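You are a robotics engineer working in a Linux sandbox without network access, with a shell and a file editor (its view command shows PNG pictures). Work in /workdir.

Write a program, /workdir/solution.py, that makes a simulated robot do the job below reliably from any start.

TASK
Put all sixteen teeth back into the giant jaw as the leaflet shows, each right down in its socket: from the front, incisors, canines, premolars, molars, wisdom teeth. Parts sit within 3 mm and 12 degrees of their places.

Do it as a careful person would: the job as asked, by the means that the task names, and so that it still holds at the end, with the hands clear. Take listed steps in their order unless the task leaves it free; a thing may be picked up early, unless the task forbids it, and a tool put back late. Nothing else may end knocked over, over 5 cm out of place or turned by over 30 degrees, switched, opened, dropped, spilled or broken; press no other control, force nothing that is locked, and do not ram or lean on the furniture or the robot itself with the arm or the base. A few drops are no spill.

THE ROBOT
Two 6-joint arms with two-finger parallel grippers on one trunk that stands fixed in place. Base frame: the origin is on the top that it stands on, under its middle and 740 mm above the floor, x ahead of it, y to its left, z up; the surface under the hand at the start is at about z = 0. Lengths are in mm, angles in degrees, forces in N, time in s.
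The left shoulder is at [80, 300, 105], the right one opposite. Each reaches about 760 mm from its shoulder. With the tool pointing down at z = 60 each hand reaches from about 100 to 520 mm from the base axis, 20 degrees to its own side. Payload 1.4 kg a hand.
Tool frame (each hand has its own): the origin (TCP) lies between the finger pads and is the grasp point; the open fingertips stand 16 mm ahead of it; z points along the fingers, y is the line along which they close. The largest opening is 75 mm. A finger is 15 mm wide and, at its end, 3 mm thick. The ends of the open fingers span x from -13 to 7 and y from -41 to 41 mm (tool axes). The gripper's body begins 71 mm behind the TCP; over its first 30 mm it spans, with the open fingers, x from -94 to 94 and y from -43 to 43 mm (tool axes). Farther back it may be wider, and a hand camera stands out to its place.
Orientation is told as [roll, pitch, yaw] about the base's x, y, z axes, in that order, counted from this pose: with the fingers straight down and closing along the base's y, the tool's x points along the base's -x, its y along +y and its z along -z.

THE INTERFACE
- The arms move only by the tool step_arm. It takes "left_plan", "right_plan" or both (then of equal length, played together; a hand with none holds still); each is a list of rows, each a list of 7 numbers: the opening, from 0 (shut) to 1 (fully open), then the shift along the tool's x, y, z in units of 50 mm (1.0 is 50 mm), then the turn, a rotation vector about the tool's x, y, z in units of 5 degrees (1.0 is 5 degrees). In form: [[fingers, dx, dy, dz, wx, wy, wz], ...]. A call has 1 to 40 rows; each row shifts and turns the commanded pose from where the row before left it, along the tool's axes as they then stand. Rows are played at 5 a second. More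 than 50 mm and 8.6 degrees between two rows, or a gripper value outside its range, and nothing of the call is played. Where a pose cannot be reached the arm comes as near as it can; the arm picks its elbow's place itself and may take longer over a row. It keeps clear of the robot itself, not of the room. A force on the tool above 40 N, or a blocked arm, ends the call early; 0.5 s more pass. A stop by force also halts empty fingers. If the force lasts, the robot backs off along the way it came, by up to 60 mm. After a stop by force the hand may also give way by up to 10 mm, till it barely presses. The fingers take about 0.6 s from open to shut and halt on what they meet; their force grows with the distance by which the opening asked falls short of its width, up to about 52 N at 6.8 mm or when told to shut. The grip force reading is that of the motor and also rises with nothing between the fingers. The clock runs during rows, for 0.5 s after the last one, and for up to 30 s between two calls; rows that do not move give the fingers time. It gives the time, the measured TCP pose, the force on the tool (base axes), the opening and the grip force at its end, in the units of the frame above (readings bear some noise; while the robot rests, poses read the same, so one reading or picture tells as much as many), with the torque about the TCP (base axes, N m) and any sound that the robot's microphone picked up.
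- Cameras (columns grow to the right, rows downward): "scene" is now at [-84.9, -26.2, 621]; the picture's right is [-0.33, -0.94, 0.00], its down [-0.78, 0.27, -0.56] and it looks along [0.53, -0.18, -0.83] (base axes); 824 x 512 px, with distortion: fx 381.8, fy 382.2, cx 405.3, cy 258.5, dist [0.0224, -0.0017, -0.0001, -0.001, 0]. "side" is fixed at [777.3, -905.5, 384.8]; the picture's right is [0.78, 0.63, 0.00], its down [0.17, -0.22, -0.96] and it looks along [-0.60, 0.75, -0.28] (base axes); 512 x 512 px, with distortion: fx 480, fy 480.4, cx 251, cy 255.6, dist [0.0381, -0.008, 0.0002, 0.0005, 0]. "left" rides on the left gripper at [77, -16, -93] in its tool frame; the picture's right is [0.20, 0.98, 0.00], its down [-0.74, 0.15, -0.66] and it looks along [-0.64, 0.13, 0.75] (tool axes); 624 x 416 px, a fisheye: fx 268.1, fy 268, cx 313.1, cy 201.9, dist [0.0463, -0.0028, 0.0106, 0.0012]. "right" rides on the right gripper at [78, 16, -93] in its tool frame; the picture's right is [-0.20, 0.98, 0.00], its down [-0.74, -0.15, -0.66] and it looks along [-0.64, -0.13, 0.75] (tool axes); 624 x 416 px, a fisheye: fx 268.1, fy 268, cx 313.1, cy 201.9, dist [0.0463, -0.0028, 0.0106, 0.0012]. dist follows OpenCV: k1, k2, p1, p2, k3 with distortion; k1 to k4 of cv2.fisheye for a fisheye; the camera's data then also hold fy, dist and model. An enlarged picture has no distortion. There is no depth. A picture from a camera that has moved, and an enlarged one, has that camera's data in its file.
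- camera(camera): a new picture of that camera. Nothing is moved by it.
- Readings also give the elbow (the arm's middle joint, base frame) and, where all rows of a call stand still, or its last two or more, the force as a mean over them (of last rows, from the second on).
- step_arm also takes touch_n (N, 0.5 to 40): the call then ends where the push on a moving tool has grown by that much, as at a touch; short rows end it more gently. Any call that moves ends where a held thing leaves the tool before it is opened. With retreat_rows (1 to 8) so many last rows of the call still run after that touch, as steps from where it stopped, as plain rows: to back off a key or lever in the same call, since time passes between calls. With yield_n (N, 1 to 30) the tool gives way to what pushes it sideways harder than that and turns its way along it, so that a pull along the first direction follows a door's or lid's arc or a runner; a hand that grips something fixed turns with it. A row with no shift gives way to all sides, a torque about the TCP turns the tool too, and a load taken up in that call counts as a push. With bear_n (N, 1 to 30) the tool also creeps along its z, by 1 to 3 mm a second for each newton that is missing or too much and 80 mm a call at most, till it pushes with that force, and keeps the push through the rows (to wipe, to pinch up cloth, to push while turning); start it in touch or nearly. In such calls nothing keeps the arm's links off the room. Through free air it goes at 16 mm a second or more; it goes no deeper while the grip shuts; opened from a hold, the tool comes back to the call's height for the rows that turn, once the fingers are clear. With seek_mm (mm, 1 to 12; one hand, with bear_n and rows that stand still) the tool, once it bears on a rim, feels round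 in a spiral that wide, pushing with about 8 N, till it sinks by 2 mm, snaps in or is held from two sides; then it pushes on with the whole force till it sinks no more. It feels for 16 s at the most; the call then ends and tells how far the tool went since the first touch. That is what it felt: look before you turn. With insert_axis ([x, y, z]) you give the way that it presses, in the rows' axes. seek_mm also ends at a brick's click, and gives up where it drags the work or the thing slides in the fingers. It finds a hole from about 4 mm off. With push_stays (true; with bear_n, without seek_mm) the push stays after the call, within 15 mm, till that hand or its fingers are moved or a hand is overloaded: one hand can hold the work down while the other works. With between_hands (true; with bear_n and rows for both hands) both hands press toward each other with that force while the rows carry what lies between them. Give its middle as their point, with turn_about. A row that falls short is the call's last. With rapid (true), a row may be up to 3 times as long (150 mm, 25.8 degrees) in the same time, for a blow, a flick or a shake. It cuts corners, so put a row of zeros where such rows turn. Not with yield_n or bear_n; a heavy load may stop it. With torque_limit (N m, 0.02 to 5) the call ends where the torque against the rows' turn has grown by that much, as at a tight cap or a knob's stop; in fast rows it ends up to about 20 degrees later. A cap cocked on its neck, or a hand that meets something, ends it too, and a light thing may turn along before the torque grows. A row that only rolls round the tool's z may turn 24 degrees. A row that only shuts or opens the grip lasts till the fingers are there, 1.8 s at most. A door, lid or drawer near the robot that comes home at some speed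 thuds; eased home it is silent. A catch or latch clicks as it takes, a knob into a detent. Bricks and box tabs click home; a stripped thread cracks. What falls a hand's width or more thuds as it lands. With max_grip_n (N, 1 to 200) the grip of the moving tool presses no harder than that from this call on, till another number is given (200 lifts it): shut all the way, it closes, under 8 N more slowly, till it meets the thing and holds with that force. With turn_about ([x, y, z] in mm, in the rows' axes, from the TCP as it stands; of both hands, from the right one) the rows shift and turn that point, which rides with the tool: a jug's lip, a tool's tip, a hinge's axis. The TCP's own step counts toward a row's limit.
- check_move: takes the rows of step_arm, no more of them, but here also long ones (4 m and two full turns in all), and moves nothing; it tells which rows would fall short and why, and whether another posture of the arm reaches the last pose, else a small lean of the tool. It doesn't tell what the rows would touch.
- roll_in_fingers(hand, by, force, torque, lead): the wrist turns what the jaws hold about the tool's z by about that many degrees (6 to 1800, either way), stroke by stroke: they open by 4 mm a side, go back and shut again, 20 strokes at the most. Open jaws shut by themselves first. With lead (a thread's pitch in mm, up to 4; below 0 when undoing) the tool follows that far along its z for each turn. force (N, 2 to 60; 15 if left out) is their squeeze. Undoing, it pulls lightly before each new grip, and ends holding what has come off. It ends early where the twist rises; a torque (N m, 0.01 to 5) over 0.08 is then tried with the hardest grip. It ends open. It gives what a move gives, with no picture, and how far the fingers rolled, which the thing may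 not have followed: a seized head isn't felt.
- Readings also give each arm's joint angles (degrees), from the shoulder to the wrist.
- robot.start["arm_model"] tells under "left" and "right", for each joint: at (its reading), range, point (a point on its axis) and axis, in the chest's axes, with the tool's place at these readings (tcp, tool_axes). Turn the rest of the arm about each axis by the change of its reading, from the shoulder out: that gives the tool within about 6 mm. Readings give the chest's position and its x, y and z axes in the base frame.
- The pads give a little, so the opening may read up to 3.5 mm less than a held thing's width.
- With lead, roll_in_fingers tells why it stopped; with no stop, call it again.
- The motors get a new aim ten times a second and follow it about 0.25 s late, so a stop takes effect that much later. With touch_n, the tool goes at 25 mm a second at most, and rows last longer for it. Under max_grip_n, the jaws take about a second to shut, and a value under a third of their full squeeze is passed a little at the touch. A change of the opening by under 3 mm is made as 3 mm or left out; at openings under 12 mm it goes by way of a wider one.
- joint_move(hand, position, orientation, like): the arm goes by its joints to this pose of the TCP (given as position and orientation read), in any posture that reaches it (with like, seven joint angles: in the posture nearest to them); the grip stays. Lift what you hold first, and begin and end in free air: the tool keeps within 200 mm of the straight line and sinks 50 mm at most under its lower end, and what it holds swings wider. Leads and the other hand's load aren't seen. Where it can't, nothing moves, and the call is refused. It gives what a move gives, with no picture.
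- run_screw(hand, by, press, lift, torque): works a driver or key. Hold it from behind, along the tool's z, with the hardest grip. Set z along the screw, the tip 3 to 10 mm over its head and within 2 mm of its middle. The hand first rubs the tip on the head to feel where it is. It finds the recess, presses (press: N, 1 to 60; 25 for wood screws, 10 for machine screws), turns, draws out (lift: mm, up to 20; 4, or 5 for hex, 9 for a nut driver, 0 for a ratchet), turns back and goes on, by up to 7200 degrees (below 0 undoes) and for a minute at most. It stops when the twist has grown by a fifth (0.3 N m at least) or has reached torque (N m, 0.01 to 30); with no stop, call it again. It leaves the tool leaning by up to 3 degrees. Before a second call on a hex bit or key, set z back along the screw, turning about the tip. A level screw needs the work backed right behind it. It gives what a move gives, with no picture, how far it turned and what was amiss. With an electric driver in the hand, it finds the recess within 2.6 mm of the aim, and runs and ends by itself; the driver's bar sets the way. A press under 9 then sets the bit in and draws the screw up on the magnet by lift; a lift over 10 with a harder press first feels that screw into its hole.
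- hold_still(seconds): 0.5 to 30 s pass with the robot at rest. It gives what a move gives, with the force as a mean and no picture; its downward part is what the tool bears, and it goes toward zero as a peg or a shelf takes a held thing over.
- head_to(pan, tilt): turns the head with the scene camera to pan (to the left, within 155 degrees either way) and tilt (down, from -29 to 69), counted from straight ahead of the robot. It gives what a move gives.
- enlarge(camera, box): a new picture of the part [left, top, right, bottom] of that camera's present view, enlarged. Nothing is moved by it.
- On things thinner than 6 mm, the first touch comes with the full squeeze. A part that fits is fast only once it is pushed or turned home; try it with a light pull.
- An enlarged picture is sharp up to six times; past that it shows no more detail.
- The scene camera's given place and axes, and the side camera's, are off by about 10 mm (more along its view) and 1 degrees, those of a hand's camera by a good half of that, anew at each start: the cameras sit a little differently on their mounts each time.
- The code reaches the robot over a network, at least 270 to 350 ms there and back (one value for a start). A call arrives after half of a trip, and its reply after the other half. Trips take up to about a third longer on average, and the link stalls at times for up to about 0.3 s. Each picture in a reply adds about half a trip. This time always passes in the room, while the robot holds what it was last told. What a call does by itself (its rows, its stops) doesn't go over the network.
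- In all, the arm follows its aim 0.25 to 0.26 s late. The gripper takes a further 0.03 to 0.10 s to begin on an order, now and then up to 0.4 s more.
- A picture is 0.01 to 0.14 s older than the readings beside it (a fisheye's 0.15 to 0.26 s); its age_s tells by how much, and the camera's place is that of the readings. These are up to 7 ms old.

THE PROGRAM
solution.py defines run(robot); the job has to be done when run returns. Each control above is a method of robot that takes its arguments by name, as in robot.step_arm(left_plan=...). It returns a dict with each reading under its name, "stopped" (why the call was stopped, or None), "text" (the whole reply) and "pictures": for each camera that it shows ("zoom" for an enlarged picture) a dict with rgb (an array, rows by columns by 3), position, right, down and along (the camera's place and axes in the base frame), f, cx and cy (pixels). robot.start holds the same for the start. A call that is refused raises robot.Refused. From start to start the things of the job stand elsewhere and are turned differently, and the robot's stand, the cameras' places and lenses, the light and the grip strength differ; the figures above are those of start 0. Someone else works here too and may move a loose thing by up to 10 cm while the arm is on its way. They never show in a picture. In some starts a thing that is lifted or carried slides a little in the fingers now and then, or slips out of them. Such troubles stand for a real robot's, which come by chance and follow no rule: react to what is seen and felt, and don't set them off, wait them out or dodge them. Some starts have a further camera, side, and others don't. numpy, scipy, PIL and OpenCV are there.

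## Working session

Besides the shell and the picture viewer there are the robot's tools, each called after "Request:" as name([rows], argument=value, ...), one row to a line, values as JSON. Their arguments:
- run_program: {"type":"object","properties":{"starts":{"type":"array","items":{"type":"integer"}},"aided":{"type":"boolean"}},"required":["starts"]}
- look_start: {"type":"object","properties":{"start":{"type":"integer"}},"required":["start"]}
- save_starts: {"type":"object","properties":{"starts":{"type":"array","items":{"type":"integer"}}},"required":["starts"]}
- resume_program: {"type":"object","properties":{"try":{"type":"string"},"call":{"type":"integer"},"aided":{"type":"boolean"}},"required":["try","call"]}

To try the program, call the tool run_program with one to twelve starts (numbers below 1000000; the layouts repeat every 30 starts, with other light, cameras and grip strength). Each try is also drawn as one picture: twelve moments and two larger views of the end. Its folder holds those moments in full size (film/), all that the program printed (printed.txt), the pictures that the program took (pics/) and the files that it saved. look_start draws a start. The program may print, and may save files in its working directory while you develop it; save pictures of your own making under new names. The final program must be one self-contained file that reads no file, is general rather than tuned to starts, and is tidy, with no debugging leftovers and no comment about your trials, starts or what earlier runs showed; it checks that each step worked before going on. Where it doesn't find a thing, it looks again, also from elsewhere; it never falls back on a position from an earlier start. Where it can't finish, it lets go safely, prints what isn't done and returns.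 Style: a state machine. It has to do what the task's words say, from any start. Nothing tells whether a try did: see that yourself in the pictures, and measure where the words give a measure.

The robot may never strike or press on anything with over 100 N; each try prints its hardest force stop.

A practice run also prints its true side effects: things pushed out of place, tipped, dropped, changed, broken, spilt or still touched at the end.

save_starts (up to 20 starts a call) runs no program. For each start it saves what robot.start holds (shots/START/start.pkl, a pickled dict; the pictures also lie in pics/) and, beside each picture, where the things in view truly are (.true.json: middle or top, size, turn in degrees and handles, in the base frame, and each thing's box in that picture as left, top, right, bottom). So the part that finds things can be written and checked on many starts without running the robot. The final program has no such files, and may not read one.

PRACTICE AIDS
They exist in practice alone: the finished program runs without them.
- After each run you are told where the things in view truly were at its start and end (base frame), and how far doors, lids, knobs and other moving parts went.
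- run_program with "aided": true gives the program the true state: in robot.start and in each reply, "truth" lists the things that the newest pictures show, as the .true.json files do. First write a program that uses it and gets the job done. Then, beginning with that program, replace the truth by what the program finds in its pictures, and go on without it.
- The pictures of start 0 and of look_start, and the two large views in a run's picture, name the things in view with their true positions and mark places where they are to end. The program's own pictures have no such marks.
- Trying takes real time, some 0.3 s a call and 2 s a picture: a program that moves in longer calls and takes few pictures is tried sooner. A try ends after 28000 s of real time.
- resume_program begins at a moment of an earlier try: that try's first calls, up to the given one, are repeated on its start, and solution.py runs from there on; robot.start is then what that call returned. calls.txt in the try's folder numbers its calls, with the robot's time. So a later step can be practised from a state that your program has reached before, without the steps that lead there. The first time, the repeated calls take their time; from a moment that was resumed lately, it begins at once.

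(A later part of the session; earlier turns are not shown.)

View /workdir/v/a.jpg

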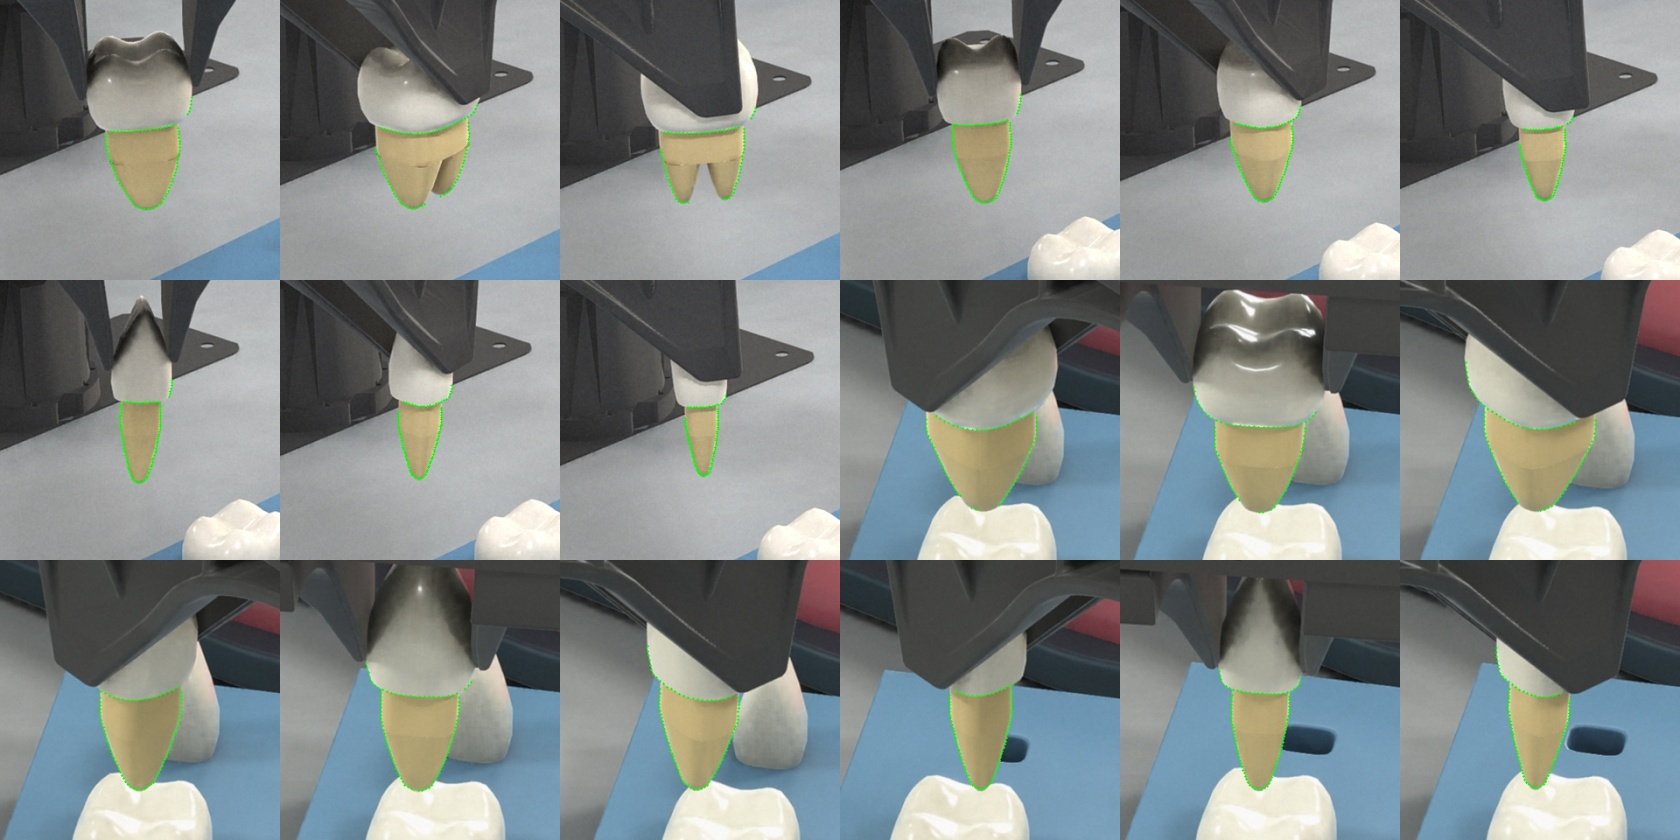

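View /workdir/v/b.jpg

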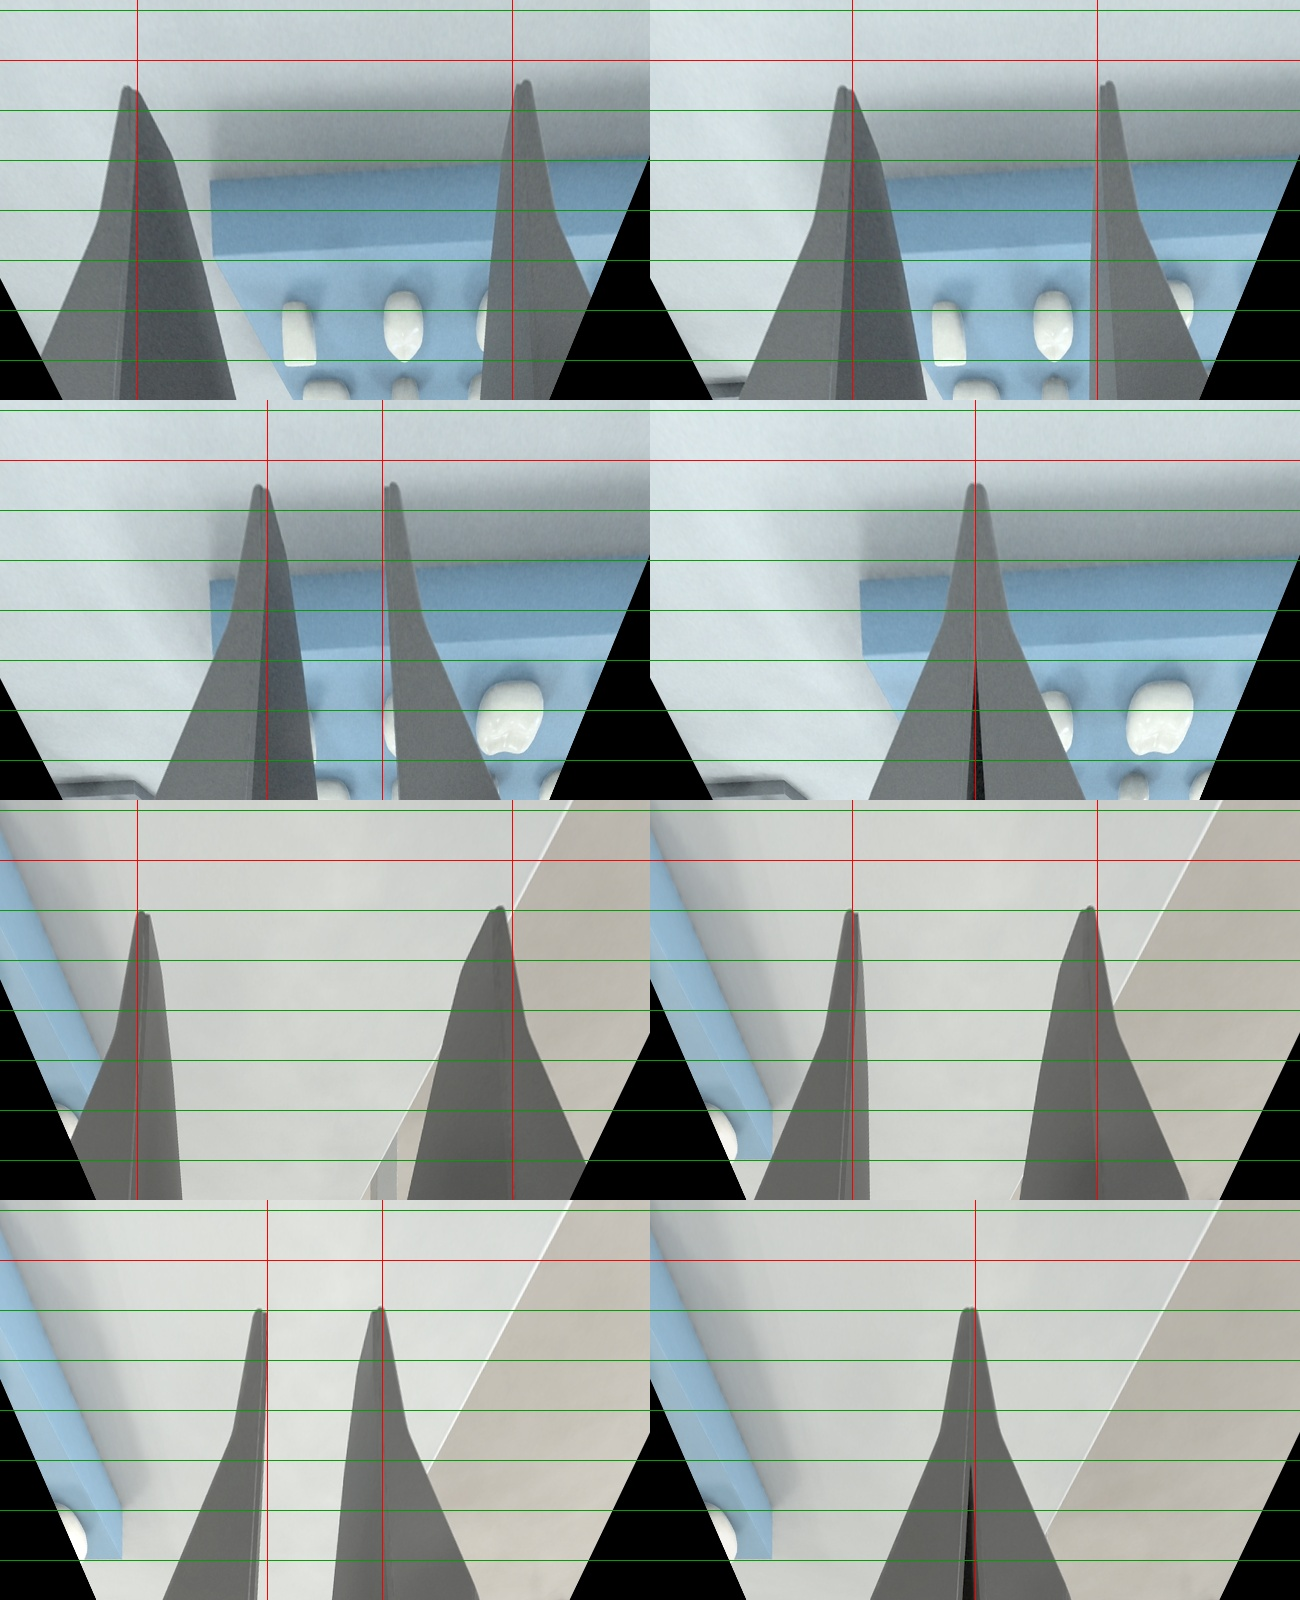

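```bash
cd /workdir; ls; ls dev runs; cat dev/geo.py; cat dev/rig.py; cat dev/lg.py; cat solution.py
```

```text
dev
pics
runs
shots
solution.py
start0
v
dev:
X1.pkl
X2.pkl
X3.pkl
__pycache__
ba.py
ba1.py
ba2.py
ba3.py
cams.pkl
fing.py
geo.py
kin1.py
lg.py
m1.py
m2.py
m3.py
rig.py
sheet.py

runs:
002_start1
004_start0
005_start0
006_start0
007_start3
import numpy as np, cv2, json, pickle
from scipy.spatial.transform import Rotation as Rot
from scipy.optimize import least_squares
R0=np.diag([-1.,1,-1])
def rpy(o): return Rot.from_euler('xyz',o,degrees=True).as_matrix()@R0
def to_rpy(R): return Rot.from_matrix(R@R0).as_euler('xyz',degrees=True)
def rv(v): return cv2.Rodrigues(np.asarray(v,float))[0]
def vr(R): return Rot.from_matrix(R).as_rotvec()
def T(R,p):
    M=np.eye(4);M[:3,:3]=R;M[:3,3]=p;return M
def inv(M):
    return T(M[:3,:3].T,-M[:3,:3].T@M[:3,3])
def ap(M,P): return np.asarray(P,float)@M[:3,:3].T+M[:3,3]
def T6(v): return T(rv(v[3:6]),v[:3])
def v6(M): return np.r_[M[:3,3],vr(M[:3,:3])]
def campose(p):
    R=np.array([p['right'],p['down'],p['along']],float).T
    u,_,vt=np.linalg.svd(R)
    return T(u@vt,p['position'])
def proj_c(p,X):
    X=np.asarray(X,float)
    x,y=X[...,0]/X[...,2],X[...,1]/X[...,2]
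    m=p.get('model');d=p.get('dist')
    if m=='fisheye':
        r=np.hypot(X[...,0],X[...,1])+1e-12;th=np.arctan2(r,X[...,2]);t2=th*th
        s=th*(1+t2*(d[0]+t2*(d[1]+t2*(d[2]+t2*d[3]))))/r
        x,y=X[...,0]*s,X[...,1]*s
    elif m=='radial':
        r2=x*x+y*y;k=1+r2*(d[0]+r2*(d[1]+r2*d[4]))
        x,y=x*k+2*d[2]*x*y+d[3]*(r2+2*x*x),y*k+d[2]*(r2+2*y*y)+2*d[3]*x*y
    return np.stack([p['f']*x+p['cx'],p.get('fy',p['f'])*y+p['cy']],-1)
def proj(p,P,C=None):
    C=campose(p) if C is None else C
    return proj_c(p,ap(inv(C),P))
def ray_c(p,uv):
    uv=np.asarray(uv,float)
    x=(uv[...,0]-p['cx'])/p['f'];y=(uv[...,1]-p['cy'])/p.get('fy',p['f'])
    m=p.get('model');d=p.get('dist')
    if m=='fisheye':
        r=np.hypot(x,y)+1e-12;th=r.copy()
        for _ in range(12):
            t2=th*th;th=r/(1+t2*(d[0]+t2*(d[1]+t2*(d[2]+t2*d[3]))))
        return np.stack([x/r*np.sin(th),y/r*np.sin(th),np.cos(th)],-1)
    if m=='radial':
        x0,y0=x,y
        for _ in range(10):
            r2=x*x+y*y;k=1+r2*(d[0]+r2*(d[1]+r2*d[4]))
            x,y=(x0-2*d[2]*x*y-d[3]*(r2+2*x*x))/k,(y0-d[2]*(r2+2*y*y)-2*d[3]*x*y)/k
    v=np.stack([x,y,np.ones_like(x)],-1)
    return v/np.linalg.norm(v,axis=-1,keepdims=True)
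def onplane(p,uv,z,C=None):
    C=campose(p) if C is None else C
    d=ray_c(p,uv)@C[:3,:3].T
    return C[:3,3]+d*((z-C[2,3])/d[...,2])[...,None]
class Chain:
    def __init__(s,m,chest=(0,0,105)):
        k=[i for i,a in enumerate(m['axis']) if np.any(a)]
        s.k=k;s.at=np.array(m['at'])[k];s.rng=np.array(m['range'])[k]
        s.pt=np.array(m['point'])[k]+chest;s.ax=np.array(m['axis'])[k];s.ax/=np.linalg.norm(s.ax,axis=1)[:,None]
        u,_,vt=np.linalg.svd(np.array(m['tool_axes']).T)
        s.M=T(u@vt,np.array(m['tcp'])+chest)
    def fkj(s,q):
        M=np.eye(4);P=[];A=[]
        for a,p,d in zip(s.ax,s.pt,np.radians(q-s.at)):
            P.append(M[:3,:3]@p+M[:3,3]);A.append(M[:3,:3]@a)
            R=rv(a*d);M=M@T(R,p-R@p)
        M=M@s.M;P=np.array(P);A=np.array(A)
        return M,np.vstack([np.cross(A,M[:3,3]-P).T,A.T]),P
    def fk(s,q): return s.fkj(q)[0]
    def ik(s,G,q=None,n=40):
        if q is None:
            d=G[:3,3]-s.pt[0];az=np.degrees(np.arctan2(d[1],d[0]))
            yaw=np.degrees(np.arctan2(-G[0,1],G[1,1]))
            j7=(az-yaw+180)%360-180
            q=np.array([az*s.ax[0][2],25,80,70,90,j7*-s.ax[5][2]])
        q=np.clip(np.array(q,float),*s.rng.T)
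        W=np.array([1,1,1,200,200,200.])
        for _ in range(n):
            M,J,_=s.fkj(q);e=np.r_[G[:3,3]-M[:3,3],vr(G[:3,:3]@M[:3,:3].T)]*W
            if np.linalg.norm(e)<.05:break
            J=J*W[:,None]
            dq=np.degrees(np.linalg.solve(J.T@J+25*np.eye(6),J.T@e))
            q=np.clip(q+dq*min(1,20/np.abs(dq).max()),*s.rng.T)
        return q,np.linalg.norm(e)
from geo import *
import time
np.set_printoptions(suppress=True,precision=2,linewidth=170)
def pose(p,yaw,lean=0):
    return T(rv([0,0,np.radians(yaw)])@rv([0,np.radians(lean),0])@R0,p)
class Rig:
    def __init__(s,robot):
        s.r=robot;s.last=robot.start;s.log=[('start',{},robot.start)]
        s.cmd={h:s.read(h) for h in ('left','right')};s.grip={h:1. for h in s.cmd}
    def call(s,name,**k):
        r=getattr(s.r,name)(**k);s.log.append((name,k,r,{h:s.cmd[h].copy() for h in s.cmd}))
        if 'left_position' in r: s.last=r
        return r
    def read(s,h): return T(rpy(s.last[h+'_orientation']),s.last[h+'_position'])
    def rows(s,h,G,step=25,turn=7,n=None):
        A=s.cmd[h];w=vr(A[:3,:3].T@G[:3,:3]);d=G[:3,3]-A[:3,3]
        n=n or max(1,int(np.ceil(max(np.linalg.norm(d)/step,np.degrees(np.linalg.norm(w))/turn))))
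        out=[]
        for i in range(n):
            R=A[:3,:3]@rv(w*i/n)
            out.append([s.grip[h],*(R.T@d/n/50),*(np.degrees(w)/n/5)])
        s.cmd[h]=G.copy()
        return [[float(x) for x in r] for r in out]
    def go(s,h,G,step=25,turn=7,n=None,wait=0,tag='',**k):
        rows=s.rows(h,G,step,turn,n)+[[float(s.grip[h]),0,0,0,0,0,0]]*wait
        for i in range(0,len(rows),40):
            r=s.call('step_arm',**{h+'_plan':rows[i:i+40]},**k)
            if r['stopped']: s.cmd[h]=s.read(h);break
        s.show(h,tag)
        return r
    def show(s,h,tag=''):
        r=s.last;M=s.read(h);G=s.cmd[h]
        print(len(s.log)-1,tag,'t',r['time_s'],'pos',M[:3,3],'err',M[:3,3]-G[:3,3],np.degrees(vr(M[:3,:3]@G[:3,:3].T)),'F',r[h+'_wrist_force'],'w',r[h+'_grip_width'],r[h+'_grasp_force'],r['stopped'] or '')
    def pic(s,c): return s.call('camera',camera=c)['pictures'][c]
    def zoom(s,c,box): return s.call('enlarge',camera=c,box=[int(b) for b in box])['pictures']['zoom']
    def save(s): pickle.dump(s.log,open('log.pkl','wb'))
from rig import *
import glob
def load(run):
    d=glob.glob(f'/workdir/runs/{run}*')[0]
    L=pickle.load(open(d+'/log.pkl','rb'));pics={};last=L[0][2]
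    for i,e in enumerate(L):
        r=e[2]
        if 'left_position' in r:last=r
        if i and r.get('pictures'):
            p=dict(next(iter(r['pictures'].values())));p['cam']=e[1]['camera'];p['zoom']=e[0]=='enlarge';p['last']=last;p['truth']=r.get('truth');pics[i]=p
    return L,pics
import sys; sys.path.insert(0,'/workdir/dev')
from rig import *
def box(p,P,r):
    u=proj(p,P);return [u[0]-r,u[1]-r,u[0]+r,u[1]+r]
def truth(g,P):
    t=min(g.last['truth'],key=lambda t:np.linalg.norm(np.array(t['centre'])-P));print('   truth',t)
def run(robot):
    g=Rig(robot);h='right';S=robot.start['pictures']
    try:
        for P in ([250,-160,45],[350,-160,45],[320,112,40],[320,-432,40]): g.zoom('scene',box(S['scene'],P,43))
        for P in ([287,-488,45],[287,-376,45],[353,-488,45],[353,-376,45],[250,-160,45],[340,-220,45],[340,-90,45]): g.zoom('side',box(S['side'],P,43))
        for hh,P in (('right',[170,-480,110]),('left',[230,330,110])):
            g.go(hh,pose(P,0),wait=2)
            for o in (1,.65,.3,0):
                g.grip[hh]=o;g.go(hh,g.cmd[hh],wait=4,tag='open');g.zoom(hh,[180,110,440,370])
            g.grip[hh]=1
        g.go(h,pose([287,-404,125],-90))
        for P,yaw,lean in [([300,-430,110],-90,0),([320,-470,110],-90,-20),([360,-430,110],0,-15),([350,-400,110],45,-15),([330,-370,110],85,-20),([330,-470,110],-45,-20),
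              ([300,-230,120],-15,0),([360,-240,120],-10,-10),([260,-215,120],-40,0),([250,-200,120],-70,0),([300,-160,130],0,0),([370,-160,120],0,-10),([250,-130,120],70,-10),([230,-150,120],100,0),([300,-110,120],60,-15),([310,-85,120],15,-10),([370,-70,120],10,-15),
              ([290,30,110],90,-10),([320,100,110],90,-20),([340,60,110],45,-20)]:
            g.go(h,pose(P,yaw,lean),wait=3);g.pic(h);g.zoom(h,[180,10,440,270])
        g.go(h,pose([300,-200,125],0));g.go(h,pose([300,-400,125],-90))
        for x,y,z in [(353,-348,52),(353,-460,52),(287,-348,52)]:
            g.grip[h]=0.62
            g.go(h,pose([x,y,100],-90),wait=1)
            g.go(h,pose([x,y,z],-90),step=8,wait=2,tag='down')
            g.grip[h]=0
            g.go(h,g.cmd[h],wait=6,max_grip_n=20,tag='shut');truth(g,[x,y,30])
            g.go(h,pose([x,y,z+45],-90),step=5,wait=2,tag='lift');g.pic(h);g.zoom(h,[240,110,380,250]);truth(g,[x,y,75])
            g.go(h,pose([x,y,125],-90))
            for yaw in (-40,-85,-130):
                g.go(h,pose([287,-450,135],yaw),wait=2)
                g.zoom('side',box(S['side'],[287,-450,118],43));truth(g,[287,-450,118])
            g.go(h,pose([x,y,125],-90));g.go(h,pose([x,y,z+45],-90),wait=2)
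            g.go(h,pose([x,y,z+1],-90),step=3,touch_n=6,tag='back');truth(g,[x,y,30])
            g.grip[h]=0.62
            g.go(h,g.cmd[h],wait=3);truth(g,[x,y,30])
            g.go(h,pose([x,y,100],-90),step=10)
    finally: g.save()
```

```bash
cd /workdir; cat dev/ba.py; cat dev/fing.py; cat dev/kin1.py; cat dev/sheet.py
```

```text
from lg import *
import scipy.ndimage as ndi
def ring(a,b,n,m=32):
    t=np.arange(m)*2*np.pi/m;c,s=np.cos(t),np.sin(t)
    r=(np.abs(c)**n+np.abs(s)**n)**(-1/n)
    return np.stack([a*c*r,b*s*r],-1)
def loft(rows,m=32):
    return np.vstack([np.c_[ring(a,b,n,m),np.full(m,z)] for z,a,b,n in rows])
def silh(V,eye,m=48):
    c=V.mean(0);w=c-eye;w/=np.linalg.norm(w)
    e1=np.cross(w,[0,0,1.]) if abs(w[2])<.9 else np.cross(w,[1.,0,0]);e1/=np.linalg.norm(e1);e2=np.cross(w,e1)
    D=V-eye;xy=np.c_[D@e1,D@e2]/(D@w)[:,None]*100
    i=cv2.convexHull(xy.astype(np.float32),returnPoints=False)[:,0];j=np.roll(i,-1)
    d=xy[j]-xy[i];l=np.linalg.norm(d,axis=1)+1e-9;cum=np.r_[0,np.cumsum(l)]
    s=(np.arange(m)+.5)*cum[-1]/m;k=np.searchsorted(cum,s)-1;t=(s-cum[k])/l[k]
    i,j=i[k],j[k]
    tan=V[j]-V[i];P=V[i]+t[:,None]*tan
    N=np.cross(tan,P-eye);N/=np.linalg.norm(N,axis=1)[:,None]+1e-12
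    N*=np.sign(((P-c)*N).sum(1))[:,None]
    return i,j,t[:,None],P,tan,N
def imgnormal(p,C,P,tan,N):
    u=proj(p,P,C);t=proj(p,P+tan/np.linalg.norm(tan,axis=1)[:,None]*.05,C)-u;o=proj(p,P+N*.05,C)-u
    n=np.c_[t[:,1],-t[:,0]];n/=np.linalg.norm(n,axis=1)[:,None]+1e-12
    return u,n*np.sign((n*o).sum(1))[:,None]
def feats(p):
    if 'F' not in p:
        im=cv2.GaussianBlur(p['rgb'].astype(np.float32),(0,0),.7)
        p['F']={'white':np.minimum(im[...,0],im[...,1]),'dark':-im[...,0],'blue':im[...,2]-im[...,0],'rgb':im,'tan':np.minimum(im[...,0],im[...,1])-im[...,2],'black':-im.max(2)}
    return p['F']
def search(F,u,n,reach,signed=True):
    s=np.arange(-reach-1,reach+1.01,.5);t=np.c_[n[:,1],-n[:,0]]
    pr=0
    for o in (-1,0,1):
        m=(u[:,None]+s[None,:,None]*n[:,None]+o*t[:,None]).astype(np.float32)
        pr=pr+cv2.remap(F,m[...,0],m[...,1],cv2.INTER_LINEAR,borderMode=cv2.BORDER_REPLICATE)/3
    g=pr[:,:-4]-pr[:,4:];s=s[2:-2]
    if g.ndim==3:g=np.linalg.norm(g,axis=2)
    elif not signed:g=abs(g)
    k=np.argmax(g*np.exp(-.5*(s/reach)**2*.7),1).clip(1,len(s)-2);r=np.arange(len(u))
    for _ in range(2):
        k=(k+np.argmax(np.c_[g[r,k-1],g[r,k],g[r,k+1]],1)-1).clip(1,len(s)-2)
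    a,b,c=g[r,k-1],g[r,k],g[r,k+1]
    off=s[k]+.5*np.clip(.5*(a-c)/np.minimum(a-2*b+c,-1e-6),-1,1)
    H,W=F.shape[:2]
    ok=(b>=a)&(b>=c)&(u[:,0]>3)&(u[:,1]>3)&(u[:,0]<W-4)&(u[:,1]<H-4)
    return off,np.where(ok,b,0)
def gn(X,factors,fixed=(),iters=2):
    keys=[k for k in X if k not in fixed];ix={};n=0
    for k in keys:ix[k]=np.arange(n,n+len(X[k]));n+=len(X[k])
    for _ in range(iters):
        H=np.eye(n)*1e-6;g=np.zeros(n)
        for ks,f,c in factors:
            a=[X[k] for k in ks];r=f(*a);J=[];I=[]
            for m,k in enumerate(ks):
                if k in ix:
                    for d in range(len(a[m])):
                        b=list(a);b[m]=a[m].copy();b[m][d]+=1e-4;J.append((f(*b)-r)/1e-4)
                    I+=list(ix[k])
            if not J:continue
            J=np.array(J).T;w=1/(1+(r/c)**2) if c else np.ones(len(r))
            H[np.ix_(I,I)]+=J.T@(J*w[:,None]);g[I]+=J.T@(w*r)
        d=-np.linalg.solve(H,g)
        for k in keys:X[k]=X[k]+d[ix[k]]
def rrect(a,b,r,m=5):
    out=[];nr=[]
    for k,(sx,sy) in enumerate([(1,1),(-1,1),(-1,-1),(1,-1)]):
        for t in (np.array([25,65])+90*k):
            d=np.array([np.cos(np.radians(t)),np.sin(np.radians(t))]);out.append(np.array([sx*(a-r),sy*(b-r)])+r*d);nr.append(d)
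    for t in np.linspace(-.9,.9,m):
        for s in (1,-1):
            out+=[[s*a,t*(b-r)],[t*(a-r),s*b]];nr+=[[s,0],[0,s]]
    return np.c_[np.array(out),np.zeros(len(out))],np.c_[np.array(nr),np.zeros(len(out))]
def Tz(x,y,z,yaw): return T(rv([0,0,np.radians(yaw)]),[x,y,z])
def DT(v): return T(rv(np.radians(v[3:6])),v[:3])
from ba import *
from sheet import sheet
L,P=load('007');ims=[]
for i in (14,16,18,20,23,25,27,29):
    p=P[i];h=p['cam'];r=p['last'];Tr=T(rpy(r[h+'_orientation']),r[h+'_position']);Xn=inv(Tr)@campose(p);w=r[h+'_grip_width']
    print(i,w,Xn[:3,3])
    Y,Z=np.meshgrid(np.arange(-65,65,.2),np.arange(28,-52,-.2))
    m=proj(p,np.stack([Y*0+7,Y,Z],-1),Xn).astype(np.float32)
    im=cv2.remap(cv2.LUT(p['rgb'][...,::-1],(255*(np.arange(256)/255)**.6).astype(np.uint8)),m[...,0],m[...,1],1)
    for z in range(-44,27,10):cv2.line(im,(0,int((28-z)*5)),(650,int((28-z)*5)),(0,160,0) if z!=16 else (0,0,255))
    for y in (w/2,-w/2):cv2.line(im,(int((y+65)*5),0),(int((y+65)*5),400),(0,0,255))
    ims.append(im)
sheet(ims,'../v/b.jpg',2,650,400)
from ba import *
d=pickle.load(open('../shots/3/start.pkl','rb'));ch=Chain(d['arm_model']['right'])
D=[c for c in pickle.load(open('cams.pkl','rb')) if isinstance(c[0][1],int)]
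obs=[]
for k,Ct,Cr,last in D:
    q=np.array(last['right_joint angles'])[ch.k];Tr=T(rpy(last['right_orientation']),last['right_position'])
    Xn=inv(Tr)@Cr
    obs.append((q,Ct,Cr,Xn))
Xn=obs[0][3].copy();Xn[:3,3]=np.mean([o[3][:3,3] for o in obs],0);print('mount',Xn[:3,3],np.std([o[3][:3,3] for o in obs],0))
print('fk vs read',np.array([(ch.fk(q)@Xn)[:3,3]-Cr[:3,3] for q,Ct,Cr,_ in obs]).std(0))
def res(v,use):
    out=[]
    for q,Ct,Cr,_ in obs:
        Tr=Cr@inv(Xn);E=ch.fk(q+v[:6]*use[0])@inv(ch.fk(q))
        Tp=DT(v[12:18]*use[2])@E@Tr@DT(v[6:12]*use[1]);Tt=Ct@inv(Xn)
        out.append(np.r_[Tp[:3,3]-Tt[:3,3],np.degrees(vr(Tp[:3,:3]@Tt[:3,:3].T))])
    return np.array(out)
print(res(np.zeros(18),(0,0,0)))
for use in [(0,1,0),(1,0,0),(1,1,0),(0,1,1),(1,1,1)]:
    r=least_squares(lambda v:np.r_[(res(v,use)/[1,1,1,.3,.3,.3]).ravel(),v/10],np.zeros(18))
    print(use,r.x,'\n   rms',res(r.x,use).std(0))
print(res(r.x,use))
import sys,cv2,numpy as np,glob
def sheet(ims,out,cols=3,w=624,h=416,labels=None):
    a=[]
    for i,im in enumerate(ims):
        s=min(w/im.shape[1],h/im.shape[0]);im=cv2.resize(im,None,fx=s,fy=s,interpolation=cv2.INTER_AREA if s<1 else cv2.INTER_CUBIC)
        c=np.zeros((h,w,3),np.uint8);c[:im.shape[0],:im.shape[1]]=im[:h,:w]
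        if labels: cv2.putText(c,str(labels[i]),(5,18),0,0.55,(0,255,255),2)
        a.append(c)
    while len(a)%cols:a.append(a[0]*0)
    cv2.imwrite(out,np.vstack([np.hstack(a[i:i+cols]) for i in range(0,len(a),cols)]))
if __name__=='__main__':
    run=glob.glob(f'/workdir/runs/{sys.argv[1]}*')[0]
    fs=[f for k in sys.argv[3:] for f in sorted(glob.glob(f'{run}/pics/{k}*.png'))]
    c=int(sys.argv[2]);w=1600//c
    sheet([cv2.imread(f) for f in fs],'/workdir/v/a.jpg',c,w,w*2//3,[f.split('/')[-1][:-4] for f in fs])
```

View /workdir/start0/pics/000_scene.png

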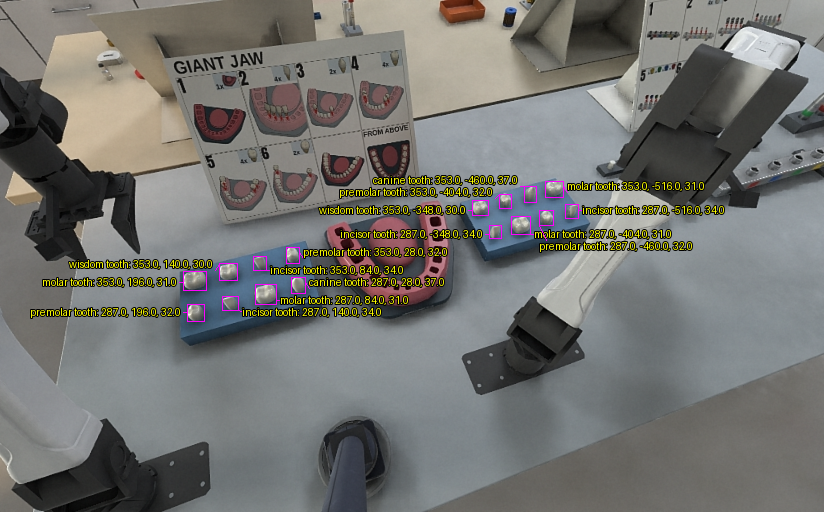

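```bash
cd /workdir/dev; python sheet.py 007 3 014 023 031 033 043 053 061 067 076; ls ../runs/007_start3/pics | head -120 | tr '\n' ' '
```

```text
000_left.json 000_left.png 000_right.json 000_right.png 000_scene.json 000_scene.png 000_side.json 000_side.png 001_zoom.json 001_zoom.png 002_zoom.json 002_zoom.png 003_zoom.json 003_zoom.png 004_zoom.json 004_zoom.png 005_zoom.json 005_zoom.png 006_zoom.json 006_zoom.png 007_zoom.json 007_zoom.png 008_zoom.json 008_zoom.png 009_zoom.json 009_zoom.png 010_zoom.json 010_zoom.png 011_zoom.json 011_zoom.png 015_zoom.json 015_zoom.png 017_zoom.json 017_zoom.png 020_zoom.json 020_zoom.png 022_zoom.json 022_zoom.png 026_zoom.json 026_zoom.png 028_zoom.json 028_zoom.png 031_zoom.json 031_zoom.png 033_zoom.json 033_zoom.png 037_right.json 037_right.png 038_zoom.json 038_zoom.png 040_right.json 040_right.png 042_zoom.json 042_zoom.png 044_right.json 044_right.png 045_zoom.json 045_zoom.png 048_right.json 048_right.png 049_zoom.json 049_zoom.png 052_right.json 052_right.png 053_zoom.json 053_zoom.png 056_right.json 056_right.png 057_zoom.json 057_zoom.png 059_right.json 059_right.png 060_zoom.json 060_zoom.png 063_right.json 063_right.png 064_zoom.json 064_zoom.png 067_right.json 067_right.png 068_zoom.json 068_zoom.png 070_right.json 070_right.png 071_zoom.json 071_zoom.png 074_right.json 074_right.png 075_zoom.json 075_zoom.png 077_right.json 077_right.png 078_zoom.json 078_zoom.png 081_right.json 081_right.png 082_zoom.json 082_zoom.png 084_right.json 084_right.png 085_zoom.json 085_zoom.png 088_right.json 088_right.png 089_zoom.json 089_zoom.png 091_right.json 091_right.png 092_zoom.json 092_zoom.png 095_right.json 095_right.png 096_zoom.json 096_zoom.png 098_right.json 098_right.png 100_zoom.json 100_zoom.png 102_right.json 102_right.png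 
```

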